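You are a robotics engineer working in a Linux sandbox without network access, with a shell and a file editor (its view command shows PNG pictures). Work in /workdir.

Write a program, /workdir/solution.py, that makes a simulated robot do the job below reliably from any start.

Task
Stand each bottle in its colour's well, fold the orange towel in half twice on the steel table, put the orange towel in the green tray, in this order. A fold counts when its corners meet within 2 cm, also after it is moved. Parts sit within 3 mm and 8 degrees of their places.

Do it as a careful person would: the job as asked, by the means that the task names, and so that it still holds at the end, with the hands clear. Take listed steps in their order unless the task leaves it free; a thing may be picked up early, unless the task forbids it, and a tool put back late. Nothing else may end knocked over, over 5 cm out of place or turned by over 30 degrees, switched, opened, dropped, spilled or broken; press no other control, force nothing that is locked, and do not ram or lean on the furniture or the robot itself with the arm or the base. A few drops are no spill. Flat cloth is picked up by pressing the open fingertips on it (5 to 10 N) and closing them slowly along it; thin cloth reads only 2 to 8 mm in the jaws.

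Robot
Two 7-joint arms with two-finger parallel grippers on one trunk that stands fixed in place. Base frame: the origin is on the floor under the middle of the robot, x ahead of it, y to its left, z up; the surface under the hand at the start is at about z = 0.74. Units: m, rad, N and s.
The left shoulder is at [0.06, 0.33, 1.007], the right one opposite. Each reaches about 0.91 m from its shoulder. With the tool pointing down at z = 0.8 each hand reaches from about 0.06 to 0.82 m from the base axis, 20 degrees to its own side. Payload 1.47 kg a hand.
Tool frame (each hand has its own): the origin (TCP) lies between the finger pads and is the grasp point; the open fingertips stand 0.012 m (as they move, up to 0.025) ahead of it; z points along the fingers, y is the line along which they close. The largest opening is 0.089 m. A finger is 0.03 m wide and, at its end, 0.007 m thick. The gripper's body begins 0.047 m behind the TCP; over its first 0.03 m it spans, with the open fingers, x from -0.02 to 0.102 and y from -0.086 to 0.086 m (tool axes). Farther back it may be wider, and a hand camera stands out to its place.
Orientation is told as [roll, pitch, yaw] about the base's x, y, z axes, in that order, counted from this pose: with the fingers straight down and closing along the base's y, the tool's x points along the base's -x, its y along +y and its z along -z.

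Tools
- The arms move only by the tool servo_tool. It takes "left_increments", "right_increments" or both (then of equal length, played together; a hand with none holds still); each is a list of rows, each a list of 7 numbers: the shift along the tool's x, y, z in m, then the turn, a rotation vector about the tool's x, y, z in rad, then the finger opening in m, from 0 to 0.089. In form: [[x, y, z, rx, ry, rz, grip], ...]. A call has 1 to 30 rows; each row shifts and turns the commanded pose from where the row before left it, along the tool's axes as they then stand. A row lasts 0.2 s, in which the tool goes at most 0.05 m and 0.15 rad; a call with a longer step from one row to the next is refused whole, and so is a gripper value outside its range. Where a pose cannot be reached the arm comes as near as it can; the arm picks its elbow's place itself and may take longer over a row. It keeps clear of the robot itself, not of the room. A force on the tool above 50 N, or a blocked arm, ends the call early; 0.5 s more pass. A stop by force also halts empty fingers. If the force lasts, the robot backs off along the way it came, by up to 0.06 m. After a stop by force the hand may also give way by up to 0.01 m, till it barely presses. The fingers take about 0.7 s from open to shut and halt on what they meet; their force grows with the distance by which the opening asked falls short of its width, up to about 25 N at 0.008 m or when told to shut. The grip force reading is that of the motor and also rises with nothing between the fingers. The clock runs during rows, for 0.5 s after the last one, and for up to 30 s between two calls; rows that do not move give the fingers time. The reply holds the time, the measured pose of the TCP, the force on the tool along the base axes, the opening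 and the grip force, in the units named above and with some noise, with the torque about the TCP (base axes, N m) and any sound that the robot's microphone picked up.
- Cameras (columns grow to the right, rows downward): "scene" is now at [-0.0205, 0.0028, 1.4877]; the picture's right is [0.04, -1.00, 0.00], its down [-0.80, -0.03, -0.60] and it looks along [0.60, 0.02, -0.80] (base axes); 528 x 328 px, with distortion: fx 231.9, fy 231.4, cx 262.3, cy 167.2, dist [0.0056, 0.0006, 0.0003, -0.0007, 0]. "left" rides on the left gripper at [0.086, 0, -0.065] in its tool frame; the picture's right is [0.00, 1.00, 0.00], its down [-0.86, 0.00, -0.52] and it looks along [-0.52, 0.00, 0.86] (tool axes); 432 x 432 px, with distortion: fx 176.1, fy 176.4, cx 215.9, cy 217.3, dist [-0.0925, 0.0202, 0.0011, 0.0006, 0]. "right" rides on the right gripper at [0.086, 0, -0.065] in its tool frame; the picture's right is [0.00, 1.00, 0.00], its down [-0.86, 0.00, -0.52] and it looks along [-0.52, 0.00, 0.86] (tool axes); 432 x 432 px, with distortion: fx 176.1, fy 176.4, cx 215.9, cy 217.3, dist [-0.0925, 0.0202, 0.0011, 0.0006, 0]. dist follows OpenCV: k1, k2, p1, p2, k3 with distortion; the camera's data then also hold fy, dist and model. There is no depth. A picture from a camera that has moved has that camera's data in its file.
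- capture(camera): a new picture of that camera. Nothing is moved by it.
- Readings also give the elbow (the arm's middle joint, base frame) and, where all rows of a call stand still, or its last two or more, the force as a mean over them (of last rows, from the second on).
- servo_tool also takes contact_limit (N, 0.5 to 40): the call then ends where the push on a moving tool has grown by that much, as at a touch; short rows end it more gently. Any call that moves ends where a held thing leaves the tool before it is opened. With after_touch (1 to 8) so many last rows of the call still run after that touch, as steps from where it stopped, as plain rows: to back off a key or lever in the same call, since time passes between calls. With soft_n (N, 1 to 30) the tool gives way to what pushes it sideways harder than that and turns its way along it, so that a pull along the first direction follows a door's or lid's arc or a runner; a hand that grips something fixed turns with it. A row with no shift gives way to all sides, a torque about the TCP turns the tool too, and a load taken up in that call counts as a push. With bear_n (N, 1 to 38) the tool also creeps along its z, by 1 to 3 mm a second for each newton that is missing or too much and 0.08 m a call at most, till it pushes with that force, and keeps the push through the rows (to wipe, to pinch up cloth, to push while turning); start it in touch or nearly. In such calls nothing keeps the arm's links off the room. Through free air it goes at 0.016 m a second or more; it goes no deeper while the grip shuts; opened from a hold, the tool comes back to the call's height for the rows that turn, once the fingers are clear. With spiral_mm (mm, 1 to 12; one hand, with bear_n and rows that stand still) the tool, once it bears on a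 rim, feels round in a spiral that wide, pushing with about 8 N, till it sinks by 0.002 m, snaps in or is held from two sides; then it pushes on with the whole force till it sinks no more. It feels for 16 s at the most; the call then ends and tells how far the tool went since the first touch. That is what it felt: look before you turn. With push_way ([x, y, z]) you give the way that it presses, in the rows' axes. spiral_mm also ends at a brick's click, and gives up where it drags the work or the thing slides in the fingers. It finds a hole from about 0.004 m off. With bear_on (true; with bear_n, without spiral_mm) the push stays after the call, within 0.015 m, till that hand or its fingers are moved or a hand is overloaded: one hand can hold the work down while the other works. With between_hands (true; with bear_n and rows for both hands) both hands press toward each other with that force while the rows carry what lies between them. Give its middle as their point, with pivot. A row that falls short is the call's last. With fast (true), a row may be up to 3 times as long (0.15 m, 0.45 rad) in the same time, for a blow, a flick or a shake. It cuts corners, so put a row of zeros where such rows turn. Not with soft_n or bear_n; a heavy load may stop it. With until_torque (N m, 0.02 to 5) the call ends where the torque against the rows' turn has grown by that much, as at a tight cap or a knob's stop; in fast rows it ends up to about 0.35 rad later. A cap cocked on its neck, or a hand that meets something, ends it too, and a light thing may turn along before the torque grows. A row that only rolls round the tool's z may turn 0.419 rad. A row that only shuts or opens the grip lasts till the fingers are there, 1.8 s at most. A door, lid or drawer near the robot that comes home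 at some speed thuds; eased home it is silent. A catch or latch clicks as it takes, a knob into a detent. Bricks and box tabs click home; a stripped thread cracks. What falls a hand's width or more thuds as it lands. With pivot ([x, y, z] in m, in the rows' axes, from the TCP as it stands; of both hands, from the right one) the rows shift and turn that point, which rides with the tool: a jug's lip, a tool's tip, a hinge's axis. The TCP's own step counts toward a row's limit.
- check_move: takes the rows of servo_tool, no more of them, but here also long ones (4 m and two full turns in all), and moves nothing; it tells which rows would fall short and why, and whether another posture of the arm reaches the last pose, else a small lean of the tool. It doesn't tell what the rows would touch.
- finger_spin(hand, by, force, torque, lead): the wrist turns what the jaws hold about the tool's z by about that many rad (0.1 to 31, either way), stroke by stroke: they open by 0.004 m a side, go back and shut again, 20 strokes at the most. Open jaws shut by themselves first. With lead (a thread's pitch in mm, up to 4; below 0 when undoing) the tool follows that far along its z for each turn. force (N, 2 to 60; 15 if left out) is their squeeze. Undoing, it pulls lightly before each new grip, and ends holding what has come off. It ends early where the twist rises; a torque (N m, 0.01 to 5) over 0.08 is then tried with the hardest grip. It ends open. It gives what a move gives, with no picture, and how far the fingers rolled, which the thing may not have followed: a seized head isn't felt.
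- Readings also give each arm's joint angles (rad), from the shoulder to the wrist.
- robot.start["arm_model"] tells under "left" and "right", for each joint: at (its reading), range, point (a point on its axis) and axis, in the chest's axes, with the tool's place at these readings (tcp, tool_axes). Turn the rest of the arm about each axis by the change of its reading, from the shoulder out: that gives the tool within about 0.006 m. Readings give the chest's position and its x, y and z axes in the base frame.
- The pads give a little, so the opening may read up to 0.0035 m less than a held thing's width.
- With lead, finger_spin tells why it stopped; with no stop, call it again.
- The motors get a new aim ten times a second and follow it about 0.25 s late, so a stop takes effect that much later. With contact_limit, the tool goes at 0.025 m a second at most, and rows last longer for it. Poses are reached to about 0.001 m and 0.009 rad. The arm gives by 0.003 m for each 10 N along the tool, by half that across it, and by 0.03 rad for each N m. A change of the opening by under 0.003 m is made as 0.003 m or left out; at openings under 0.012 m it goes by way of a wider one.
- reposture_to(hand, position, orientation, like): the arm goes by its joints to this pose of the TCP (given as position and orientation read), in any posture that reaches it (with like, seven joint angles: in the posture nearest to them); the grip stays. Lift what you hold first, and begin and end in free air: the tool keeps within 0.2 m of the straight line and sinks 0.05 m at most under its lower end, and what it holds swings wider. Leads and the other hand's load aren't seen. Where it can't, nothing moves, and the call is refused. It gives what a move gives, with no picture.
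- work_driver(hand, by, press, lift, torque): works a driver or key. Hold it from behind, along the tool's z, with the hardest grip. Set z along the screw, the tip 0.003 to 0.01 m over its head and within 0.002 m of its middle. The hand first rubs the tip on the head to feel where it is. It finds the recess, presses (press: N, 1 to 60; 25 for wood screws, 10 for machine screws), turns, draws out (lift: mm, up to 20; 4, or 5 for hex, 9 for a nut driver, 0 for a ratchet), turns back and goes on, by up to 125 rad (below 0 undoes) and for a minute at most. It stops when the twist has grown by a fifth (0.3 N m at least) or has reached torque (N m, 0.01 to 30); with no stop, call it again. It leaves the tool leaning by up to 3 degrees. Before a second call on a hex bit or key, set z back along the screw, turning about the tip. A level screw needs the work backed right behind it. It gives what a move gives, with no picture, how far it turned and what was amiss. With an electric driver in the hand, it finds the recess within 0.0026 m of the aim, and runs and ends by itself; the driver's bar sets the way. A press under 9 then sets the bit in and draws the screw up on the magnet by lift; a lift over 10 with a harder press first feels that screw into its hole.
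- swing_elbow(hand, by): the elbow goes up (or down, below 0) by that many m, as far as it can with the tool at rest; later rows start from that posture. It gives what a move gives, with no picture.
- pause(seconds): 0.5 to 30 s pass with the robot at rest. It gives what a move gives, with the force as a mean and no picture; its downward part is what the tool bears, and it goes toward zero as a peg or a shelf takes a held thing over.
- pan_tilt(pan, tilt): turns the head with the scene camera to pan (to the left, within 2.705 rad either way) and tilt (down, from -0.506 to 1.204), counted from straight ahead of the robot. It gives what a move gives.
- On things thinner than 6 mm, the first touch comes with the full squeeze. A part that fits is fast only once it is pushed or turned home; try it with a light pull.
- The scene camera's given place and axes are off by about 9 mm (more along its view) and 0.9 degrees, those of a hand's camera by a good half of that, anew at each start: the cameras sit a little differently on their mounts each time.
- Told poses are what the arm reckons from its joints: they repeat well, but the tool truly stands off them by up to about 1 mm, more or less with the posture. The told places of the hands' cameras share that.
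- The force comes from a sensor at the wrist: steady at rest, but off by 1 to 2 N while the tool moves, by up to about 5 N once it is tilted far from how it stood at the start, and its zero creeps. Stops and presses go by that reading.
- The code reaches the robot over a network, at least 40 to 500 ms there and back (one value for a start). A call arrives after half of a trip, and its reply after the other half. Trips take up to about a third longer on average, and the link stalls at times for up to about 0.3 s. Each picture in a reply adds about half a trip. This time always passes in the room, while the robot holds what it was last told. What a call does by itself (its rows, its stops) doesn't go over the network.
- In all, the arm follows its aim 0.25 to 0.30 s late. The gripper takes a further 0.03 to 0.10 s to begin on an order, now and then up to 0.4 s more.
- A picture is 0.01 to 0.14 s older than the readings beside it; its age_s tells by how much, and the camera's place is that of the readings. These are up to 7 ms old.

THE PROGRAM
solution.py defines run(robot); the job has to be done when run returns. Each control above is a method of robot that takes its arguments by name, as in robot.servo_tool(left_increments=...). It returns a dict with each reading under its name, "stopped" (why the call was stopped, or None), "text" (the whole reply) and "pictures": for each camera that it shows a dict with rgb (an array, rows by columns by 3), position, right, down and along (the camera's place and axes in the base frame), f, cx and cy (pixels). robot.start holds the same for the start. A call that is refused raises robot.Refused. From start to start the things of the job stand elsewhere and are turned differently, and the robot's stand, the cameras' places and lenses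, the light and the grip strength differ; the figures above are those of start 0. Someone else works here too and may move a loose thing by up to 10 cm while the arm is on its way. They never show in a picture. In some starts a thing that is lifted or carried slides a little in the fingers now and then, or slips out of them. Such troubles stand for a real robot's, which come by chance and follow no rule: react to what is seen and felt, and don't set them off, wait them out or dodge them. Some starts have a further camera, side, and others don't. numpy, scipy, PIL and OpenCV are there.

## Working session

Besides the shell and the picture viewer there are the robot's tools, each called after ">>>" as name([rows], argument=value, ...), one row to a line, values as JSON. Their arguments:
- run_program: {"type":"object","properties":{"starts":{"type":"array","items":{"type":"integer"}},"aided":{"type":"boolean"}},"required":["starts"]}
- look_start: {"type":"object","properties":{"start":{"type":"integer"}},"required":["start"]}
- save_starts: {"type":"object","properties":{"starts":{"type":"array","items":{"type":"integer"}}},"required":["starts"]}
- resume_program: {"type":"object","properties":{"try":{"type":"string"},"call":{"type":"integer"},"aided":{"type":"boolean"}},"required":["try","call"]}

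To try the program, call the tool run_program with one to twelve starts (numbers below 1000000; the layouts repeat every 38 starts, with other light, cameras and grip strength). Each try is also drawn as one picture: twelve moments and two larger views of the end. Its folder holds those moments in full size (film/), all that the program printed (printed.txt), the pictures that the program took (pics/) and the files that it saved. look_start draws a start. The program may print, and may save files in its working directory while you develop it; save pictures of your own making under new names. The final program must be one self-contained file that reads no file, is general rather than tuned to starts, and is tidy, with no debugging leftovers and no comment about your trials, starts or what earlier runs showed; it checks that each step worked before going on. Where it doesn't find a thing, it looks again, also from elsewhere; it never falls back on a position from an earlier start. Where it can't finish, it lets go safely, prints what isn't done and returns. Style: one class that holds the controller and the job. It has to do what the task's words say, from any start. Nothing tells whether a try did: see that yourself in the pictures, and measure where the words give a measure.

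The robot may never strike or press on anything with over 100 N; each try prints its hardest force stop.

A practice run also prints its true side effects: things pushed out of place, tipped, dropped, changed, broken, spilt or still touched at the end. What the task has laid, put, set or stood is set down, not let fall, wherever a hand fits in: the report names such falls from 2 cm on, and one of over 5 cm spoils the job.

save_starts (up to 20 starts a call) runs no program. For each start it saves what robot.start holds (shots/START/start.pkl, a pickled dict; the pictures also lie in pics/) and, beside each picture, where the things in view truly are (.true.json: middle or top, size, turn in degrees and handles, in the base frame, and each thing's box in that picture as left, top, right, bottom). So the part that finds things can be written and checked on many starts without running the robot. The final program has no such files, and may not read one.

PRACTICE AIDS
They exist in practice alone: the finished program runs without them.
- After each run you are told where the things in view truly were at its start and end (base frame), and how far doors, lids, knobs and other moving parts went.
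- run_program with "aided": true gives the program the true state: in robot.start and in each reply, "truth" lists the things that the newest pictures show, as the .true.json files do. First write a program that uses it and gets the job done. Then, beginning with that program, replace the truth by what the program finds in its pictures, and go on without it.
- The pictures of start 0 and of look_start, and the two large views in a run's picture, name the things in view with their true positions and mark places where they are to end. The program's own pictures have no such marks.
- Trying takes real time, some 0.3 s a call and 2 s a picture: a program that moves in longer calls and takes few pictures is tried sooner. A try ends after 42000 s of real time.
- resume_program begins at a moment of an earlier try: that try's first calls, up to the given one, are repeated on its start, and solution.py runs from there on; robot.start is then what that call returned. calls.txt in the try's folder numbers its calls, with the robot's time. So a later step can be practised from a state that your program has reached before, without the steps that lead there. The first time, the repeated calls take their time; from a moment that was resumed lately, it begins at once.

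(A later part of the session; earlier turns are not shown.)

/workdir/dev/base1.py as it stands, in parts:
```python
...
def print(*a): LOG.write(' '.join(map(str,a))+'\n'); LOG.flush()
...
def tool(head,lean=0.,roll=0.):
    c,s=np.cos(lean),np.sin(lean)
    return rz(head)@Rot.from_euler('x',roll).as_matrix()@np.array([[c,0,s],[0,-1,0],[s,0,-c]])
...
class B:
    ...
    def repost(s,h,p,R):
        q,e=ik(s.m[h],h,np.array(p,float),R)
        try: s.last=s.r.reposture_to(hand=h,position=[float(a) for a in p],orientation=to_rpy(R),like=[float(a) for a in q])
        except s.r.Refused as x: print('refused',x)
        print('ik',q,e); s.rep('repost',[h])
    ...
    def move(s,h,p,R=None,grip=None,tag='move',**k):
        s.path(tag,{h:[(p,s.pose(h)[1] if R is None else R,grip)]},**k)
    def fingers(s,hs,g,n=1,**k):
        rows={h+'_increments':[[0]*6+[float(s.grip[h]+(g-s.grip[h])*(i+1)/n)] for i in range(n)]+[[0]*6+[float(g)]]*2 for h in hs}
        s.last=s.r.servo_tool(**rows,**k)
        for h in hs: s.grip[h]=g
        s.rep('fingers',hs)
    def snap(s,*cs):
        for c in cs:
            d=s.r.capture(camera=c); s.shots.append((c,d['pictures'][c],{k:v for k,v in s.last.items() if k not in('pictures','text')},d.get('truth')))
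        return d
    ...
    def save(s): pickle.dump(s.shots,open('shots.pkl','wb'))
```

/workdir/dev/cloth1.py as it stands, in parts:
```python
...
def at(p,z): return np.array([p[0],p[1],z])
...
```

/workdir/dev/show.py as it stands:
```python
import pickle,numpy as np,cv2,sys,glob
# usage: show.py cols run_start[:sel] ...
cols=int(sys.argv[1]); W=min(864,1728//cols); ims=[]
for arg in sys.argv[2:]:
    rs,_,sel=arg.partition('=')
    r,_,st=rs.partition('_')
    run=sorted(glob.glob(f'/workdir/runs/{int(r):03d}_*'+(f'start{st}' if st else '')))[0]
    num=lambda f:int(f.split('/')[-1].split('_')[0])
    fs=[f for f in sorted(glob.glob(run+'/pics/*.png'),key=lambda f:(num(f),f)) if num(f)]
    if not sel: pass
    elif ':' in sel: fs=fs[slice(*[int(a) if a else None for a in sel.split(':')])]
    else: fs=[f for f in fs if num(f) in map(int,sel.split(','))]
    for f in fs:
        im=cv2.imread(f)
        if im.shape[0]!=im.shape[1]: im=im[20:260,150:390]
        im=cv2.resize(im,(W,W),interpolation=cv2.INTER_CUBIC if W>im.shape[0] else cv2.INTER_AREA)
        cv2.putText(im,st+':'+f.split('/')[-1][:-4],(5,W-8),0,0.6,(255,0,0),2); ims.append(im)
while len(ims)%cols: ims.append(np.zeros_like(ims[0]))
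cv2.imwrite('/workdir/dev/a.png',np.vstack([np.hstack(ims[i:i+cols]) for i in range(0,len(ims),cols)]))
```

>>> run_program(starts=[36,37,23,3,13,16], aided=true)

```text
start 36: the program ran to its end; ended at 125 s after 67 calls; force stops 0; side effects: none; picture: runs/007_start36/film.png
truly, at the start (base frame, m): red care bottle middle [0.411, 0.267, 0.784], turned -88.0 degrees; yellow care bottle middle [0.621, 0.351, 0.779], turned 149.0 degrees; blue care bottle middle [0.441, 0.523, 0.774], turned 21.0 degrees; green care bottle middle [0.546, 0.337, 0.787], turned -125.0 degrees; white care bottle middle [0.703, 0.375, 0.777], turned -177.0 degrees; purple care bottle middle [0.587, 0.259, 0.782], turned -98.0 degrees; pink care bottle middle [0.679, 0.301, 0.772], turned -65.0 degrees; orange towel middle [0.521, -0.06, 0.741], its own corners [[0.375, -0.276, 0.741], [0.655, -0.275, 0.741], [0.66, 0.147, 0.741], [0.38, 0.147, 0.741]], 100% lying open; steel table top [0.74, -0.05, 0.74], turned -90.0 degrees; tray top [0.562, -0.415, 0.744], turned -82.0 degrees; green tray middle [0.562, -0.415, 0.755], turned -82.0 degrees
truly, at the end (base frame, m): red care bottle middle [0.411, 0.267, 0.784], turned -88.0 degrees; yellow care bottle middle [0.621, 0.351, 0.779], turned 149.0 degrees; blue care bottle middle [0.441, 0.523, 0.774], turned 21.0 degrees; green care bottle middle [0.546, 0.337, 0.787], turned -125.0 degrees; white care bottle middle [0.703, 0.375, 0.777], turned -177.0 degrees; purple care bottle middle [0.587, 0.259, 0.782], turned -98.0 degrees; pink care bottle middle [0.679, 0.301, 0.772], turned -65.0 degrees; orange towel middle [0.575, -0.333, 0.765], its own corners [[0.628, -0.463, 0.745], [0.666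, -0.221, 0.741], [0.537, -0.207, 0.741], [0.582, -0.39, 0.745]], 31% lying open; steel table top [0.74, -0.05, 0.74], turned -90.0 degrees; tray top [0.562, -0.415, 0.744], turned -82.0 degrees; green tray middle [0.562, -0.415, 0.755], turned -82.0 degrees

start 37: the program ran to its end; ended at 138 s after 67 calls; force stops 0; side effects: none; picture: runs/007_start37/film.png
truly, at the start (base frame, m): red care bottle middle [0.381, 0.258, 0.784], turned -137.0 degrees; yellow care bottle middle [0.709, 0.294, 0.779], turned 113.0 degrees; blue care bottle middle [0.362, 0.386, 0.774], turned -8.0 degrees; green care bottle middle [0.568, 0.355, 0.787], turned -85.0 degrees; white care bottle middle [0.505, 0.244, 0.777], turned -11.0 degrees; purple care bottle middle [0.431, 0.384, 0.782], turned -92.0 degrees; pink care bottle middle [0.626, 0.334, 0.772], turned -13.0 degrees; orange towel middle [0.505, -0.056, 0.741], its own corners [[0.354, -0.269, 0.741], [0.634, -0.275, 0.741], [0.649, 0.147, 0.741], [0.369, 0.154, 0.741]], 100% lying open; steel table top [0.69, -0.05, 0.74], turned -90.0 degrees; tray top [0.587, -0.469, 0.744], turned -102.0 degrees; green tray middle [0.587, -0.469, 0.755], turned -102.0 degrees; leaflet middle [0.822, -0.056, 0.873], turned -90.0 degrees
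truly, at the end (base frame, m): red care bottle middle [0.381, 0.258, 0.784], turned -137.0 degrees; yellow care bottle middle [0.709, 0.294, 0.779], turned 113.0 degrees; blue care bottle middle [0.362, 0.386, 0.774], turned -8.0 degrees; green care bottle middle [0.568, 0.355, 0.787], turned -85.0 degrees; white care bottle middle [0.505, 0.244, 0.777], turned -11.0 degrees; purple care bottle middle [0.431, 0.384, 0.782], turned -92.0 degrees; pink care bottle middle [0.626, 0.334, 0.772], turned -13.0 degrees; orange towel middle [0.569, -0.459, 0.754], its own corners [[0.695, -0.435, 0.746], [0.685, -0.426, 0.748], [0.656, -0.425, 0.745], [0.654, -0.427, 0.747]], 23% lying open; steel table top [0.69, -0.05, 0.74], turned -90.0 degrees; tray top [0.587, -0.469, 0.744], turned -102.0 degrees; green tray middle [0.587, -0.469, 0.755], turned -102.0 degrees

start 23: the program ran to its end; ended at 132 s after 67 calls; force stops 0; side effects: none; picture: runs/007_start23/film.png
truly, at the start (base frame, m): red care bottle middle [0.412, 0.293, 0.784], turned 102.0 degrees; yellow care bottle middle [0.37, 0.234, 0.779], turned -77.0 degrees; blue care bottle middle [0.543, 0.306, 0.774], turned -85.0 degrees; green care bottle middle [0.575, 0.234, 0.787], turned -86.0 degrees; white care bottle middle [0.647, 0.231, 0.777], turned 102.0 degrees; purple care bottle middle [0.658, 0.178, 0.782], turned 89.0 degrees; pink care bottle middle [0.499, 0.465, 0.772], turned -121.0 degrees; orange towel middle [0.502, -0.09, 0.741], its own corners [[0.346, -0.299, 0.741], [0.626, -0.311, 0.741], [0.651, 0.11, 0.741], [0.371, 0.123, 0.741]], 100% lying open; steel table top [0.69, -0.1, 0.74], turned -90.0 degrees; tray top [0.551, -0.477, 0.744],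 turned -111.0 degrees
truly, at the end (base frame, m): red care bottle middle [0.412, 0.293, 0.784], turned 102.0 degrees; yellow care bottle middle [0.37, 0.234, 0.779], turned -77.0 degrees; blue care bottle middle [0.543, 0.306, 0.774], turned -85.0 degrees; green care bottle middle [0.575, 0.234, 0.787], turned -86.0 degrees; white care bottle middle [0.647, 0.231, 0.777], turned 102.0 degrees; purple care bottle middle [0.658, 0.178, 0.782], turned 89.0 degrees; pink care bottle middle [0.499, 0.465, 0.772], turned -121.0 degrees; orange towel middle [0.531, -0.459, 0.752], its own corners [[0.641, -0.465, 0.745], [0.643, -0.436, 0.758], [0.627, -0.414, 0.745], [0.612, -0.471, 0.745]], 28% lying open; steel table top [0.69, -0.1, 0.74], turned -90.0 degrees; tray top [0.551, -0.477, 0.744], turned -111.0 degrees; green tray middle [0.551, -0.477, 0.755], turned -111.0 degrees; leaflet middle [0.861, -0.006, 0.873], turned -101.0 degrees

start 3: the program ran to its end; ended at 126 s after 67 calls; force stops 0; side effects: none; picture: runs/007_start3/film.png
truly, at the start (base frame, m): red care bottle middle [0.512, 0.425, 0.784], turned -14.0 degrees; yellow care bottle middle [0.681, 0.417, 0.779], turned -127.0 degrees; blue care bottle middle [0.614, 0.488, 0.774], turned 90.0 degrees; green care bottle middle [0.412, 0.203, 0.787], turned -91.0 degrees; white care bottle middle [0.505, 0.518, 0.777], turned -42.0 degrees; purple care bottle middle [0.527, 0.277, 0.782], turned 106.0 degrees; pink care bottle middle [0.378, 0.285, 0.772], turned -103.0 degrees; orange towel middle [0.508, -0.056, 0.741], its own corners [[0.366, -0.274, 0.741], [0.647, -0.268, 0.741], [0.645, 0.152, 0.741], [0.365, 0.149, 0.741]], 100% lying open; steel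 table top [0.69, -0.05, 0.74], turned -90.0 degrees; tray top [0.596, -0.48, 0.744], turned -111.0 degrees
truly, at the end (base frame, m): red care bottle middle [0.512, 0.425, 0.784], turned -14.0 degrees; yellow care bottle middle [0.681, 0.417, 0.779], turned -127.0 degrees; blue care bottle middle [0.614, 0.488, 0.774], turned 90.0 degrees; green care bottle middle [0.412, 0.203, 0.787], turned -91.0 degrees; white care bottle middle [0.505, 0.518, 0.777], turned -42.0 degrees; purple care bottle middle [0.527, 0.277, 0.782], turned 106.0 degrees; pink care bottle middle [0.378, 0.285, 0.772], turned -103.0 degrees; orange towel middle [0.511, -0.057, 0.741], its own corners [[0.37, -0.264, 0.741], [0.644, -0.266, 0.741], [0.638, 0.153, 0.741], [0.364, 0.127, 0.741]], 99% lying open; steel table top [0.69, -0.05, 0.74], turned -90.0 degrees; tray top [0.596, -0.48, 0.744], turned -111.0 degrees; green tray middle [0.596, -0.48, 0.755], turned -111.0 degrees

start 13: the program ran to its end; ended at 137 s after 69 calls; force stops 0; side effects: none; picture: runs/007_start13/film.png
truly, at the start (base frame, m): red care bottle middle [0.434, 0.162, 0.784], turned 64.0 degrees; yellow care bottle middle [0.461, 0.454, 0.779], turned -171.0 degrees; blue care bottle middle [0.372, 0.216, 0.774], turned -18.0 degrees; green care bottle middle [0.445, 0.222, 0.787], turned -111.0 degrees; white care bottle middle [0.607, 0.223, 0.777], turned -98.0 degrees; purple care bottle middle [0.585, 0.346, 0.782], turned -28.0 degrees; pink care bottle middle [0.546, 0.15, 0.772], turned 120.0 degrees; orange towel middle [0.481, -0.107, 0.741], its own corners [[0.339, -0.326, 0.741], [0.619, -0.32, 0.741], [0.616, 0.102, 0.741], [0.336, 0.097, 0.741]], 100%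 lying open; steel table top [0.69, -0.1, 0.74], turned -90.0 degrees; tray top [0.585, -0.433, 0.744], turned -89.0 degrees; green tray middle [0.585, -0.433, 0.755], turned -89.0 degrees; leaflet middle [0.878, -0.187, 0.873], turned -91.0 degrees
truly, at the end (base frame, m): red care bottle middle [0.434, 0.162, 0.784], turned 64.0 degrees; yellow care bottle middle [0.461, 0.454, 0.779], turned -171.0 degrees; blue care bottle middle [0.372, 0.216, 0.774], turned -18.0 degrees; green care bottle middle [0.445, 0.222, 0.787], turned -111.0 degrees; white care bottle middle [0.607, 0.223, 0.777], turned -98.0 degrees; purple care bottle middle [0.585, 0.346, 0.782], turned -28.0 degrees; pink care bottle middle [0.546, 0.15, 0.772], turned 120.0 degrees; orange towel middle [0.6, -0.435, 0.76], its own corners [[0.58, -0.44, 0.745], [0.646, -0.383, 0.745], [0.605, -0.358, 0.745], [0.608, -0.371, 0.745]], 28% lying open; tray top [0.585, -0.433, 0.744], turned -89.0 degrees; green tray middle [0.585, -0.433, 0.755], turned -89.0 degrees; leaflet middle [0.878, -0.187, 0.873], turned -91.0 degrees

start 16: the program ran to its end; ended at 135 s after 71 calls; force stops 0; side effects: none; picture: runs/007_start16/film.png
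truly, at the start (base frame, m): red care bottle middle [0.646, 0.315, 0.784], turned 59.0 degrees; yellow care bottle middle [0.584, 0.392, 0.779], turned -37.0 degrees; blue care bottle middle [0.466, 0.319, 0.774], turned -79.0 degrees; green care bottle middle [0.535, 0.312, 0.787], turned -87.0 degrees; white care bottle middle [0.585, 0.46, 0.777], turned -69.0 degrees; purple care bottle middle [0.629, 0.209, 0.782], turned 63.0 degrees; pink care bottle middle [0.515, 0.399, 0.772], turned 118.0 degrees; orange towel middle [0.598, -0.057, 0.741], its own corners [[0.443, -0.267, 0.741], [0.723, -0.278, 0.741], [0.745, 0.144, 0.741], [0.466, 0.155, 0.741]], 100% lying open; steel table top [0.79, -0.05, 0.74], turned -90.0 degrees; tray top [0.62, -0.439, 0.744], turned -87.0 degrees; green tray middle [0.62, -0.439, 0.755], turned -87.0 degrees
truly, at the end (base frame, m): red care bottle middle [0.646, 0.315, 0.784], turned 59.0 degrees; yellow care bottle middle [0.584, 0.392, 0.779], turned -37.0 degrees; blue care bottle middle [0.466, 0.319, 0.774], turned -79.0 degrees; green care bottle middle [0.535, 0.312, 0.787], turned -87.0 degrees; white care bottle middle [0.585, 0.46, 0.777], turned -69.0 degrees; purple care bottle middle [0.629, 0.209, 0.782], turned 63.0 degrees; pink care bottle middle [0.515, 0.399, 0.772], turned 118.0 degrees; orange towel middle [0.656, -0.09, 0.755], its own corners [[0.522, -0.198, 0.741], [0.751, -0.088, 0.741], [0.754, -0.022, 0.773], [0.61, 0.056, 0.741]], 37% lying open; steel table top [0.79, -0.05, 0.74], turned -90.0 degrees; tray top [0.62, -0.439, 0.744], turned -87.0 degrees; green tray middle [0.62, -0.439, 0.755], turned -87.0 degrees
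```

```bash
cd /workdir; for r in $(ls -d runs/007*); do echo $r; grep -E "TOWEL|WALL|variant|shut|stopped|refused" $r/log.txt | sed 's/ q \[[^]]*\]//' | cut -c1-200; done
```

```text
runs/007_start13
TOWEL  [[.339,-.326,.741],[.619,-.32,.741],[.616,.102,.741],[.336,.097,.741]] 0.742 1.0 d [280 280 422 423 504 510]
variant 4 [ 0.4775 -0.1118  0.741 ]
WALL repost 21
shut       26.1 left [0.356, -0.1144, 0.7663] F [0.6, 0.2, 6.2] w 0.0031 3.2 None
shut       26.1 right [0.593, -0.1097, 0.7667] F [0.6, 0.0, 5.9] w 0.0027 4.2 None
TOWEL pinched [[.341,-.307,.741],[.621,-.301,.741],[.617,.082,.741],[.337,.074,.741]] 0.759 0.94 d [280 280 381 383 470 477]
TOWEL hang [[.336,-.114,.746],[.615,-.118,.747],[.617,-.101,.747],[.339,-.11,.751]] 0.957 0.06 d [  7  17 276 278 279 281]
TOWEL laid [[.324,-.027,.741],[.604,-.021,.741],[.605,-.016,.743],[.327,-.027,.743]] 0.765 0.51 d [  4   5 277 278 280 281]
TOWEL free [[.324,-.027,.741],[.604,-.022,.741],[.606,-.016,.743],[.327,-.027,.743]] 0.758 0.53 d [  4   7 277 279 280 282]
WALL fold1 323
shut       69.0 left [0.4669, -0.044, 0.7673] F [0.0, 0.2, 7.4] w 0.0024 21.5 None
shut       69.0 right [0.4708, -0.2072, 0.7683] F [-0.5, 2.0, 7.3] w 0.0037 21.5 None
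TOWEL pinched [[.345,-.03,.741],[.587,-.029,.741],[.586,-.022,.743],[.349,-.034,.743]] 0.768 0.45 d [  6   7 237 238 241 242]
TOWEL hang [[.41,-.065,.741],[.495,-.074,.741],[.48,-.03,.744],[.451,-.045,.744]] 0.886 0.15 d [33 46 47 53 78 85]
TOWEL laid [[.424,-.082,.741],[.534,-.108,.741],[.504,-.035,.741],[.478,-.053,.741]] 0.775 0.29 d [ 32  61  78  79  93 113]
TOWEL free [[.423,-.083,.741],[.534,-.108,.741],[.503,-.035,.741],[.477,-.053,.741]] 0.773 0.31 d [ 32  62  79  79  93 114]
WALL fold2 690
shut       108.6 right [0.4255, -0.2385, 0.7687] F [1.1, 0.0, 6.8] w 0.0041 4.5 None
TOWEL pinched3 [[.418,-.101,.741],[.531,-.115,.741],[.506,-.055,.741],[.47,-.068,.741]] 0.77 0.31 d [ 38  62  65  77  99 114]
TOWEL hang3 [[.385,-.1,.741],[.481,-.18,.75],[.48,-.176,.749],[.442,-.121,.741]] 0.955 0.14 d [  4  61  67  71 122 125]
TOWEL laid3 [[.58,-.44,.745],[.646,-.386,.745],[.604,-.359,.745],[.608,-.371,.745]] 0.811 0.27 d [13 41 50 74 84 85]
TOWEL free3 [[.58,-.44,.745],[.646,-.383,.745],[.605,-.358,.745],[.608,-.371,.745]] 0.81 0.28 d [13 40 48 74 86 87]
WALL end 1185
runs/007_start16
TOWEL  [[.443,-.267,.741],[.723,-.278,.741],[.745,.144,.741],[.466,.155,.741]] 0.742 1.0 d [279 280 423 423 504 510]
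variant 5 [ 0.5943 -0.0615  0.741 ]
WALL repost 22
shut       23.3 left [0.4735, -0.058, 0.7658] F [0.2, 0.8, 6.7] w 0.0 22.2 None
shut       23.3 right [0.7106, -0.0656, 0.7664] F [-2.1, -0.7, 7.7] w 0.0021 26.9 None
TOWEL pinched [[.46,-.264,.741],[.741,-.257,.741],[.752,.126,.743],[.478,.148,.741]] 0.753 0.97 d [275 281 383 412 483 487]
TOWEL hang [[.529,-.196,.741],[.751,-.081,.741],[.78,.059,.789],[.554,.073,.741]] 0.919 0.48 d [151 231 250 250 270 361]
TOWEL laid [[.535,-.202,.741],[.752,-.07,.741],[.798,.006,.766],[.554,.077,.741]] 0.881 0.49 d [ 92 247 254 255 280 336]
TOWEL free [[.535,-.202,.741],[.752,-.07,.741],[.799,.005,.769],[.553,.077,.741]] 0.794 0.5 d [ 93 247 254 258 280 337]
WALL fold1 243
shut       67.7 left [0.6604, -0.0684, 0.7686] F [-0.7, 0.7, 7.0] w 0.0065 6.6 None
shut       67.7 right [0.6524, -0.2318, 0.7646] F [-2.0, 0.1, 6.9] w 0.0 20.0 None
TOWEL pinched [[.53,-.183,.741],[.747,-.069,.741],[.78,.005,.773],[.586,.075,.741]] 0.791 0.41 d [ 87 209 216 245 264 314]
TOWEL hang [[.523,-.19,.741],[.75,-.087,.741],[.752,-.02,.769],[.61,.051,.741]] 0.853 0.35 d [ 73 161 197 249 256 287]
TOWEL laid [[.522,-.19,.741],[.75,-.088,.741],[.752,-.02,.769],[.61,.051,.741]] 0.854 0.35 d [ 74 161 197 250 257 287]
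TOWEL free [[.522,-.198,.741],[.751,-.088,.741],[.754,-.022,.773],[.61,.056,.741]] 0.807 0.37 d [ 73 167 202 254 269 293]
WALL fold2 616
shut       102.9 right [0.5868, -0.2336, 0.7646] F [-0.8, -0.2, 8.3] w 0.0 21.6 None
TOWEL pinched3 [[.522,-.198,.741],[.751,-.088,.741],[.754,-.022,.773],[.61,.056,.741]] 0.807 0.37 d [ 73 167 202 254 269 293]
TOWEL hang3 [[.522,-.198,.741],[.751,-.088,.741],[.754,-.022,.773],[.61,.056,.741]] 0.807 0.37 d [ 73 167 202 254 269 293]
TOWEL laid3 [[.522,-.198,.741],[.751,-.088,.741],[.754,-.022,.773],[.61,.056,.741]] 0.807 0.37 d [ 73 167 202 254 269 293]
TOWEL free3 [[.522,-.198,.741],[.751,-.088,.741],[.754,-.022,.773],[.61,.056,.741]] 0.807 0.37 d [ 73 167 202 254 269 293]
WALL end 781
runs/007_start23
TOWEL  [[.346,-.299,.741],[.626,-.311,.741],[.651,.11,.741],[.371,.123,.741]] 0.742 1.0 d [280 280 422 423 503 510]
variant 2 [ 0.4985 -0.0943  0.741 ]
WALL repost 19
shut       23.7 left [0.5115, 0.0989, 0.7662] F [0.1, 1.0, 6.8] w 0.0024 27.9 None
shut       23.7 right [0.489, -0.2875, 0.7664] F [-1.2, 0.7, 7.8] w 0.0028 4.8 None
TOWEL pinched [[.37,-.301,.741],[.608,-.311,.741],[.631,.112,.741],[.393,.121,.741]] 0.758 0.89 d [238 238 423 424 483 489]
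TOWEL hang [[.477,-.307,.745],[.488,-.302,.742],[.525,.118,.745],[.512,.114,.741]] 0.882 0.12 d [ 12  14 417 422 422 428]
TOWEL laid [[.522,-.311,.741],[.528,-.305,.742],[.552,.115,.742],[.548,.111,.741]] 0.767 0.5 d [  6   9 416 421 423 427]
TOWEL free [[.522,-.311,.741],[.528,-.305,.742],[.552,.115,.742],[.549,.111,.741]] 0.758 0.54 d [  5   9 417 421 423 427]
WALL fold1 279
shut       62.4 right [0.4722, -0.0934, 0.7669] F [-0.5, 1.0, 7.0] w 0.0112 27.6 None
TOWEL pinched [[.522,-.288,.741],[.528,-.282,.742],[.554,.092,.742],[.551,.088,.741]] 0.781 0.46 d [  5   9 371 375 377 381]
TOWEL hang [[.49,-.138,.741],[.515,-.119,.744],[.523,-.103,.743],[.491,-.073,.741]] 0.954 0.1 d [18 32 44 48 52 65]
TOWEL laid [[.501,-.048,.741],[.522,-.052,.741],[.544,-.01,.741],[.485,.012,.741]] 0.784 0.28 d [21 47 57 62 63 74]
TOWEL free [[.501,-.048,.741],[.522,-.052,.741],[.544,-.009,.741],[.485,.012,.741]] 0.775 0.3 d [21 48 58 62 63 74]
WALL fold2 608
shut       100.4 right [0.4429, -0.1832, 0.7686] F [0.3, 0.1, 7.2] w 0.0072 14.1 None
TOWEL pinched3 [[.5,-.061,.741],[.52,-.07,.741],[.538,-.03,.741],[.478,-.006,.741]] 0.776 0.26 d [22 44 49 59 65 77]
TOWEL hang3 [[.487,-.081,.741],[.52,-.105,.789],[.535,-.069,.78],[.475,-.071,.751]] 0.963 0.08 d [19 40 63 63 67 68]
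TOWEL laid3 [[.641,-.466,.745],[.643,-.437,.759],[.627,-.414,.745],[.612,-.472,.745]] 0.794 0.22 d [30 31 32 49 54 60]
TOWEL free3 [[.641,-.465,.745],[.643,-.436,.758],[.627,-.414,.745],[.612,-.471,.745]] 0.781 0.28 d [30 30 32 49 53 59]
WALL end 1164
runs/007_start3
TOWEL  [[.366,-.274,.741],[.647,-.268,.741],[.645,.152,.741],[.365,.149,.741]] 0.742 1.0 d [280 281 420 423 503 509]
variant 3 [ 0.5057 -0.0603  0.741 ]
WALL repost 22
shut       23.1 left [0.5062, 0.1328, 0.7655] F [-0.6, -0.6, 6.6] w 0.0004 0.5 None
shut       23.1 right [0.507, -0.2533, 0.7662] F [0.4, 0.1, 5.2] w 0.0008 0.4 None
TOWEL pinched [[.383,-.275,.741],[.633,-.27,.741],[.631,.153,.741],[.382,.149,.741]] 0.753 0.95 d [249 250 423 424 488 495]
TOWEL hang [[.38,-.274,.741],[.652,-.261,.741],[.645,.153,.741],[.37,.148,.741]] 0.745 1.0 d [272 275 414 422 497 503]
TOWEL laid [[.38,-.274,.741],[.652,-.261,.741],[.645,.153,.741],[.37,.148,.741]] 0.745 1.0 d [272 275 414 422 497 503]
TOWEL free [[.38,-.274,.741],[.652,-.261,.741],[.645,.153,.741],[.37,.148,.741]] 0.745 1.0 d [272 275 414 422 497 503]
WALL fold1 165
shut       65.7 right [0.446, -0.0595, 0.7658] F [-0.2, -0.5, 6.8] w 0.0008 1.1 None
TOWEL pinched [[.366,-.257,.741],[.641,-.265,.741],[.638,.153,.741],[.364,.125,.741]] 0.769 0.97 d [275 275 382 418 478 492]
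lift       68.2 right [0.4435, -0.0605, 0.8001] F [-0.1, 0.1, -0.1] w 0.0004 0.0 stopped in row 3 (right hand): the held thing left the tool; the commanded pose is now the measured one
TOWEL hang [[.366,-.258,.741],[.641,-.265,.741],[.638,.153,.741],[.364,.125,.741]] 0.769 0.97 d [275 275 383 418 478 493]
TOWEL laid [[.366,-.258,.741],[.641,-.265,.741],[.638,.153,.741],[.364,.125,.741]] 0.769 0.97 d [275 275 383 418 478 493]
TOWEL free [[.366,-.258,.741],[.641,-.265,.741],[.638,.153,.741],[.364,.125,.741]] 0.769 0.97 d [275 275 383 418 478 493]
WALL fold2 342
shut       98.3 right [0.4419, -0.2392, 0.7658] F [-0.4, 0.3, 7.5] w 0.0 22.4 None
TOWEL pinched3 [[.371,-.264,.741],[.644,-.266,.741],[.638,.153,.741],[.364,.127,.741]] 0.764 0.98 d [273 275 391 419 483 495]
move       101.2 right [0.4399, -0.2269, 0.7922] F [-0.1, -0.3, -0.2] w 0.0 23.1 stopped in row 3 (right hand): the held thing left the tool; the commanded pose is now the measured one
TOWEL hang3 [[.37,-.264,.741],[.644,-.266,.741],[.638,.153,.741],[.364,.127,.741]] 0.764 0.99 d [274 275 391 419 483 496]
TOWEL laid3 [[.37,-.264,.741],[.644,-.266,.741],[.638,.153,.741],[.364,.127,.741]] 0.764 0.99 d [274 275 391 419 483 496]
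TOWEL free3 [[.37,-.264,.741],[.644,-.266,.741],[.638,.153,.741],[.364,.127,.741]] 0.764 0.99 d [274 275 391 419 483 496]
WALL end 530
runs/007_start36
TOWEL  [[.375,-.276,.741],[.655,-.275,.741],[.66,.147,.741],[.38,.147,.741]] 0.742 1.0 d [280 280 422 423 504 510]
variant 0 [ 0.5175 -0.0643  0.741 ]
WALL repost 21
shut       22.1 left [0.5218, 0.1283, 0.7666] F [-0.8, 0.0, 7.7] w 0.0024 3.9 None
shut       22.1 right [0.5166, -0.257, 0.7662] F [-0.5, 0.4, 6.5] w 0.0017 0.8 None
TOWEL pinched [[.392,-.277,.741],[.643,-.276,.741],[.645,.147,.741],[.397,.146,.741]] 0.753 0.95 d [248 251 423 423 488 494]
TOWEL hang [[.391,-.244,.741],[.671,-.22,.741],[.543,.163,.743],[.49,.155,.741]] 0.877 0.79 d [ 54 281 404 411 416 434]
TOWEL laid [[.393,-.217,.741],[.673,-.201,.741],[.552,.201,.741],[.503,.186,.741]] 0.785 0.73 d [ 51 280 418 420 423 447]
TOWEL free [[.393,-.217,.741],[.673,-.201,.741],[.555,.202,.741],[.503,.186,.741]] 0.785 0.74 d [ 54 280 418 420 423 449]
WALL fold1 227
shut       63.5 right [0.4655, -0.0064, 0.7659] F [-0.8, 0.1, 7.2] w 0.0029 5.7 None
TOWEL pinched [[.382,-.193,.741],[.662,-.201,.741],[.546,.198,.741],[.488,.177,.741]] 0.781 0.71 d [ 62 280 385 416 416 424]
TOWEL hang [[.393,.0,.749],[.587,-.122,.741],[.487,.141,.741],[.441,-.006,.751]] 0.958 0.27 d [ 48 154 170 187 229 281]
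TOWEL laid [[.39,.066,.741],[.572,-.052,.741],[.541,.152,.741],[.435,.065,.742]] 0.791 0.33 d [ 45 137 174 180 206 217]
TOWEL free [[.39,.068,.741],[.572,-.052,.741],[.543,.152,.741],[.435,.066,.742]] 0.792 0.34 d [ 45 138 175 181 206 218]
WALL fold2 571
shut       95.1 right [0.4226, -0.1119, 0.7668] F [-0.7, 0.5, 8.1] w 0.0077 23.4 None
TOWEL pinched3 [[.381,.052,.741],[.573,-.054,.741],[.54,.151,.741],[.426,.054,.742]] 0.793 0.33 d [ 45 150 182 187 208 219]
TOWEL hang3 [[.387,.03,.783],[.583,-.073,.741],[.506,.135,.741],[.422,-.036,.778]] 0.973 0.26 d [ 75 164 169 194 222 225]
TOWEL laid3 [[.63,-.463,.745],[.667,-.222,.741],[.537,-.207,.741],[.582,-.39,.745]] 0.815 0.31 d [ 87 131 188 188 244 272]
TOWEL free3 [[.628,-.463,.745],[.666,-.221,.741],[.537,-.207,.741],[.582,-.39,.745]] 0.815 0.31 d [ 86 130 188 189 245 272]
WALL end 884
runs/007_start37
TOWEL  [[.354,-.269,.741],[.634,-.275,.741],[.649,.147,.741],[.369,.154,.741]] 0.742 1.0 d [280 280 422 423 504 510]
variant 1 [ 0.5015 -0.0608  0.741 ]
WALL repost 24
shut       19.9 left [0.5098, 0.133, 0.7664] F [0.1, -0.3, 6.2] w 0.0024 28.4 None
shut       19.9 right [0.4954, -0.2546, 0.7661] F [-0.9, 0.6, 5.8] w 0.0024 28.0 None
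TOWEL pinched [[.376,-.27,.741],[.615,-.275,.741],[.631,.148,.741],[.39,.153,.741]] 0.758 0.9 d [239 241 423 423 484 490]
TOWEL hang [[.486,-.274,.751],[.497,-.269,.748],[.511,.152,.749],[.506,.147,.746]] 0.888 0.1 d [  8  12 416 421 422 427]
TOWEL laid [[.527,-.278,.741],[.534,-.272,.741],[.55,.149,.742],[.547,.145,.741]] 0.767 0.5 d [  5   9 417 421 423 428]
TOWEL free [[.527,-.278,.741],[.535,-.272,.741],[.55,.149,.742],[.547,.144,.741]] 0.758 0.53 d [  6  10 416 421 422 428]
WALL fold1 256
shut       64.9 right [0.4742, -0.0617, 0.7668] F [0.4, -0.7, 6.4] w 0.0056 3.3 None
TOWEL pinched [[.526,-.255,.741],[.533,-.247,.742],[.548,.128,.742],[.546,.124,.741]] 0.774 0.47 d [  5  11 371 375 380 384]
TOWEL hang [[.498,-.106,.741],[.505,-.1,.745],[.541,-.064,.745],[.535,-.074,.744]] 0.953 0.09 d [10 12 40 49 51 60]
TOWEL laid [[.52,-.004,.741],[.52,-.001,.75],[.549,.023,.754],[.538,-.001,.741]] 0.781 0.28 d [ 9 18 20 29 38 42]
TOWEL free [[.521,-.003,.741],[.52,-.001,.75],[.549,.023,.756],[.538,-.001,.741]] 0.782 0.29 d [ 9 17 20 30 38 41]
WALL fold2 668
shut       104.8 right [0.4655, -0.1608, 0.7679] F [-0.5, 0.0, 7.1] w 0.0064 10.4 None
TOWEL pinched3 [[.517,.011,.741],[.525,-.01,.741],[.547,.01,.741],[.539,.009,.741]] 0.782 0.27 d [ 8 22 22 24 30 30]
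TOWEL hang3 [[.501,-.057,.756],[.507,-.066,.773],[.523,-.048,.763],[.519,-.056,.767]] 0.983 0.08 d [10 17 20 21 25 26]
TOWEL laid3 [[.694,-.435,.746],[.683,-.426,.749],[.656,-.426,.745],[.654,-.428,.747]] 0.801 0.23 d [ 3 15 27 29 39 41]
TOWEL free3 [[.695,-.435,.746],[.685,-.426,.748],[.656,-.425,.745],[.654,-.427,.747]] 0.808 0.23 d [ 3 14 29 31 40 42]
WALL end 1261
```

```bash
cd /workdir; for s in 23 36 13; do echo $s; grep -E "^(shut|lift|lay|fingers)" runs/007_start$s/log.txt | sed 's/ q \[[^]]*\]//' | awk '{print $1,$2,$3,$6,$(NF-2),$(NF-1)}' | head -16 | paste -sd'|' ; done; python3 dev/show.py 6 7_37 7_13
```

```text
23
fingers 15.3 left 0.7642] 0.0504 0.8|fingers 15.3 right 0.7642] 0.0504 0.7|shut 23.7 left 0.7662] 0.0024 27.9|shut 23.7 right 0.7664] 0.0028 4.8|lift 27.2 left 0.89] 0.0024 27.7|lift 27.2 right 0.8913] 0.0028 4.6|lay 35.8 left 0.7746] 0.0024 27.8|lay 35.8 right 0.775] 0.0028 5.0|fingers 39.6 left 0.775] 0.0244 0.1|fingers 39.6 right 0.7742] 0.0248 0.1|fingers 57.9 right 0.7626] 0.0604 1.5|shut 62.4 right 0.7669] 0.0112 27.6|lift 66.5 right 0.9563] 0.0104 25.9|lay 77.1 right 0.778] 0.0104 26.4|fingers 80.9 right 0.7779] 0.0248 0.1|fingers 91.6 right 0.7633] 0.0604 2.2
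36
fingers 14.9 left 0.7668] 0.03 0.6|fingers 14.9 right 0.7661] 0.0307 0.3|shut 22.1 left 0.7666] 0.0024 3.9|shut 22.1 right 0.7662] 0.0017 0.8|lift 25.4 left 0.9003] 0.0019 3.3|lift 25.4 right 0.9002] 0.0 20.2|lay 34.2 left 0.7744] 0.0019 3.0|lay 34.2 right 0.7739] 0.0 19.9|fingers 38.0 left 0.7744] 0.0247 0.1|fingers 38.0 right 0.7742] 0.0247 0.2|fingers 55.7 right 0.7651] 0.0403 1.2|shut 63.5 right 0.7659] 0.0029 5.7|lift 67.7 right 0.9662] 0.0029 5.8|lay 78.3 right 0.7764] 0.0029 5.7|fingers 81.8 right 0.7768] 0.0247 0.1|fingers 92.0 right 0.7653] 0.0403 1.9
13
fingers 18.9 left 0.7657] 0.0405 0.4|fingers 18.9 right 0.7659] 0.0408 1.4|shut 26.1 left 0.7663] 0.0031 3.2|shut 26.1 right 0.7667] 0.0027 4.2|lift 30.5 left 0.9652] 0.0031 3.3|lift 30.5 right 0.9664] 0.0027 4.5|lay 41.4 left 0.7734] 0.0031 3.7|lay 41.4 right 0.7739] 0.0027 4.0|fingers 45.1 left 0.7735] 0.0252 0.0|fingers 45.1 right 0.774] 0.0248 0.2|fingers 65.2 left 0.7653] 0.0503 1.1|fingers 65.2 right 0.7652] 0.0503 1.1|shut 69.0 left 0.7673] 0.0024 21.5|shut 69.0 right 0.7683] 0.0037 21.5|lift 72.5 left 0.8898] 0.0024 22.4|lift 72.5 right 0.8917] 0.0037 22.0
```

View /workdir/dev/a.png

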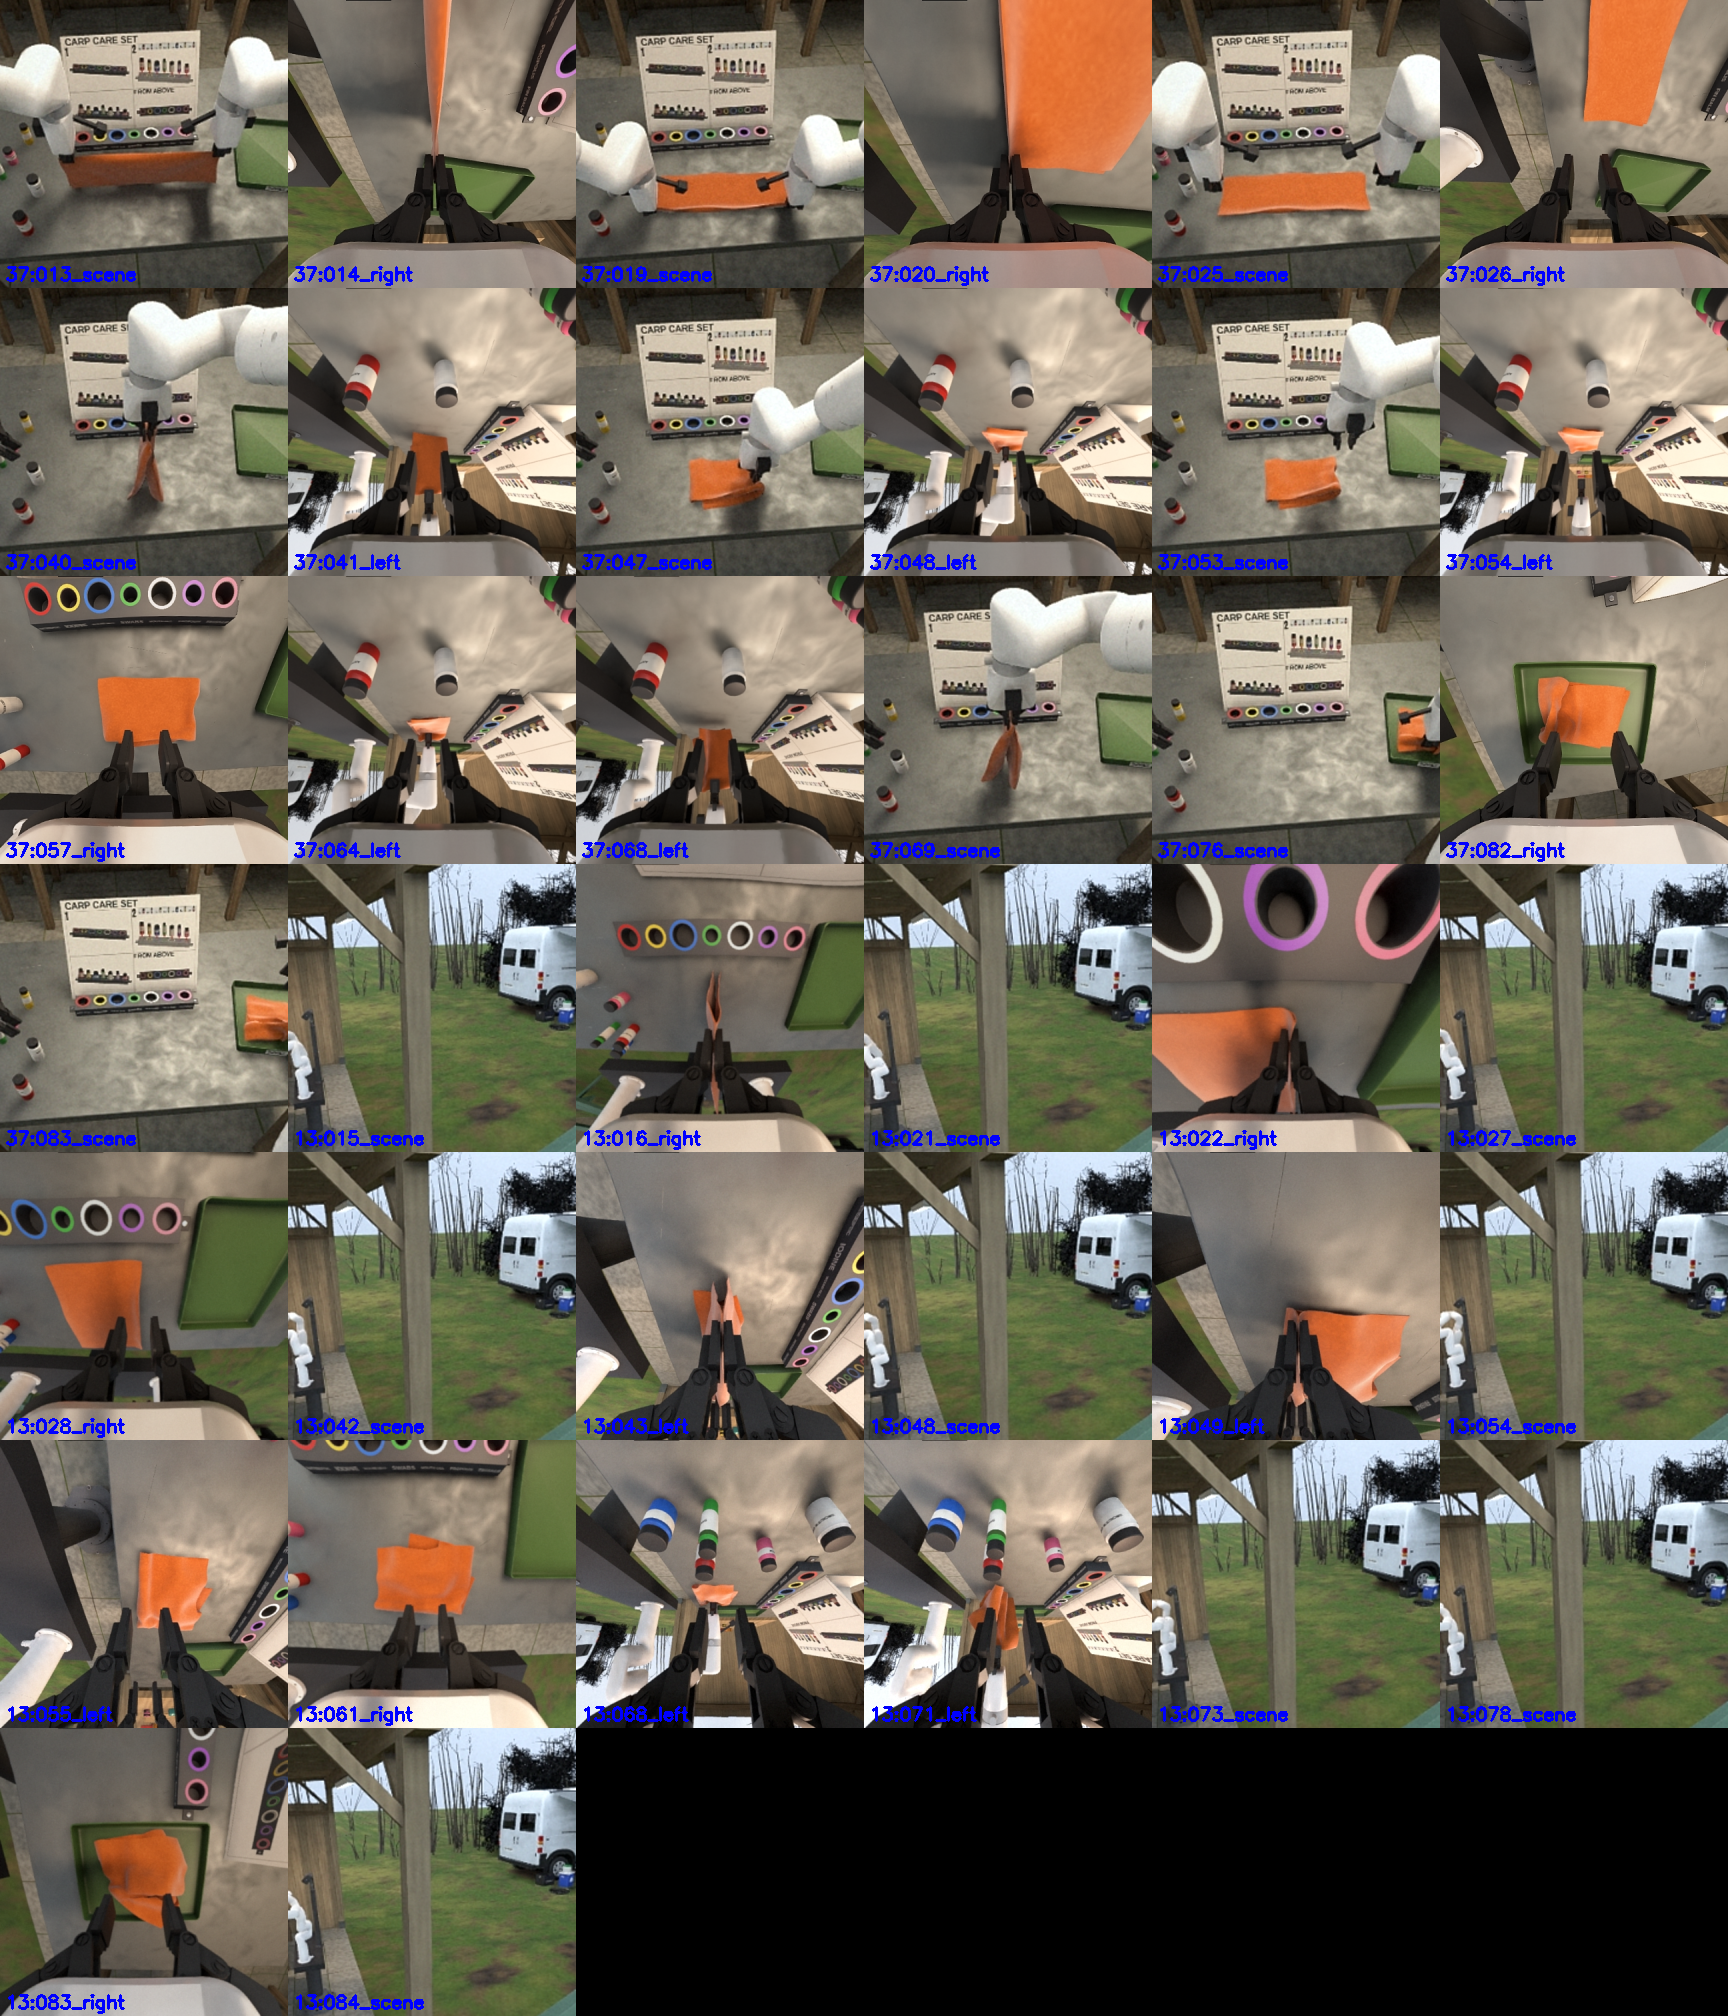

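```bash
cd /workdir && cat dev/base1.py dev/cloth1.py > solution.py; cat >> solution.py <<'E'
def run(robot):
    b=B(robot)
    b.repost('right',[.45,-.3,1.0],tool(0))
    b.repost('left',[.45,.25,1.0],tool(0))
    def seq(ws,**k):
        t=b.last['clock']
        b.last=robot.servo_tool(right_increments=[[0]*6+[float(x)] for x in ws],**k); L=b.last; b.grip['right']=ws[-1]
        print('seq',ws,k,'dt %.1f'%(L['clock']-t),'w',L['right_width'],'G',L['right_gripper_force'],'z',L['right_position'][2],'F',L['right_ft_force'][2],L['stopped'])
    for s in ([.03],[0],[0,0],[.03],[.024,.018,.013,0,0,0],[0],[.03],[.013],[0],[.008],[0],[.004],[0],[.03],[.02,.01,0],[.04]): seq(s)
    p=np.array([.42,-.4,0]); R=tool(0)
    p=np.array([.38,-.36,0])
    b.move('right',at(p,.85),R); b.move('right',at(p,.772),R)
    for s in ([.024,.018,.013,0,0,0],[0],[.02,0],[.03,.02,.01,0],[.033,.026,.02,0,0],[.033,.026,.02,.013,.006,0]):
        seq([.04,.04],bear_n=7); seq(s,bear_n=7); seq([0,0]); 
        b.move('right',at(p,.775),R); seq([0]); seq([.04])
    for s in ([.024,.018,.013,0,0,0],[.03,.02,.01,0]):
        seq([.04,.04],bear_n=7,bear_on=True); seq(s); seq([0,0]); 
        b.move('right',at(p,.775),R); seq([0]); seq([.04])
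    # finger length against the opening
    for w in (.089,.07,.06,.05,.04,.03,.02,0):
        b.move('right',at(p,.775),R,grip=w); seq([w,w]); seq([w,w,w],bear_n=3)
    # how well poses are kept
    b.move('right',at(p,.85),R)
    for d in (0,0,.0005,.0005,.0005,.0005,-.0005,-.0005,-.0005,-.0005,.002,-.002):
        b.last=robot.servo_tool(right_increments=[[d,0,0,0,0,0,0.]]); print(d,b.last['right_position'],b.last['right_orientation'])
    # pictures for geometry and calibration
    b.move('right',[.5,-.15,.95],tool(0),grip=.089)
    for p,hd,ln in [([.66,-.06,.9],0,.5),([.66,-.06,.82],0,.54),([.66,-.16,.82],0,.54),([.66,.02,.82],.4,.54),([.66,-.12,.85],1.2,.3),([.62,-.06,.86],-1.2,0),([.62,-.1,.83],-2.2,-.2),([.6,-.06,.86],-2.8,0),([.55,-.1,.95],-1.4,0),([.55,-.06,.98],0,.5)]:
        b.move('right',p,tool(hd,ln),still=2); b.snap('right')
    for w in (.06,.04,.02,0):
        b.fingers(['right'],w); b.snap('right')
    b.move('right',[.45,-.3,1.0],tool(0))
    for p,hd,ln in [([.5,.35,.98],0,.54),([.45,.35,.9],0,.54),([.58,.3,.9],0,.54),([.5,.35,.9],1.5,.2),([.5,.35,.9],-1.5,.2),([.62,.1,.9],-.5,.54),([.66,.04,.82],-.5,.54)]:
        b.move('left',p,tool(hd,ln),still=2); b.snap('left')
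    for w in (.06,.04,.02,0):
        b.fingers(['left'],w); b.snap('left')
    b.save()
E
```

```text
(no output)
```

>>> run_program(starts=[3], aided=true)

```text
start 3: the program ran to its end; ended at 221 s after 157 calls; force stops 0; side effects: none; picture: runs/008_start3/film.png
truly, at the start (base frame, m): red care bottle middle [0.512, 0.425, 0.784], turned -14.0 degrees; yellow care bottle middle [0.681, 0.417, 0.779], turned -127.0 degrees; blue care bottle middle [0.614, 0.488, 0.774], turned 90.0 degrees; green care bottle middle [0.412, 0.203, 0.787], turned -91.0 degrees; white care bottle middle [0.505, 0.518, 0.777], turned -42.0 degrees; purple care bottle middle [0.527, 0.277, 0.782], turned 106.0 degrees; pink care bottle middle [0.378, 0.285, 0.772], turned -103.0 degrees; orange towel middle [0.508, -0.056, 0.741], its own corners [[0.366, -0.274, 0.741], [0.647, -0.268, 0.741], [0.645, 0.152, 0.741], [0.365, 0.149, 0.741]], 100% lying open; steel table top [0.69, -0.05, 0.74], turned -90.0 degrees; tray top [0.596, -0.48, 0.744], turned -111.0 degrees
truly, at the end (base frame, m): red care bottle middle [0.512, 0.425, 0.784], turned -14.0 degrees; yellow care bottle middle [0.681, 0.417, 0.779], turned -127.0 degrees; blue care bottle middle [0.614, 0.488, 0.774], turned 90.0 degrees; green care bottle middle [0.412, 0.203, 0.787], turned -91.0 degrees; white care bottle middle [0.505, 0.518, 0.777], turned -42.0 degrees; purple care bottle middle [0.527, 0.277, 0.782], turned 106.0 degrees; pink care bottle middle [0.378, 0.285, 0.772], turned -103.0 degrees; orange towel middle [0.508, -0.056, 0.741], its own corners [[0.366, -0.274, 0.741], [0.647, -0.268, 0.741], [0.645, 0.152, 0.741], [0.365, 0.149, 0.741]], 100%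 lying open; steel table top [0.69, -0.05, 0.74], turned -90.0 degrees; tray top [0.596, -0.48, 0.744], turned -111.0 degrees; leaflet middle [0.881, 0.037, 0.873], turned -86.0 degrees; green tray middle [0.596, -0.48, 0.755], turned -111.0 degrees
```

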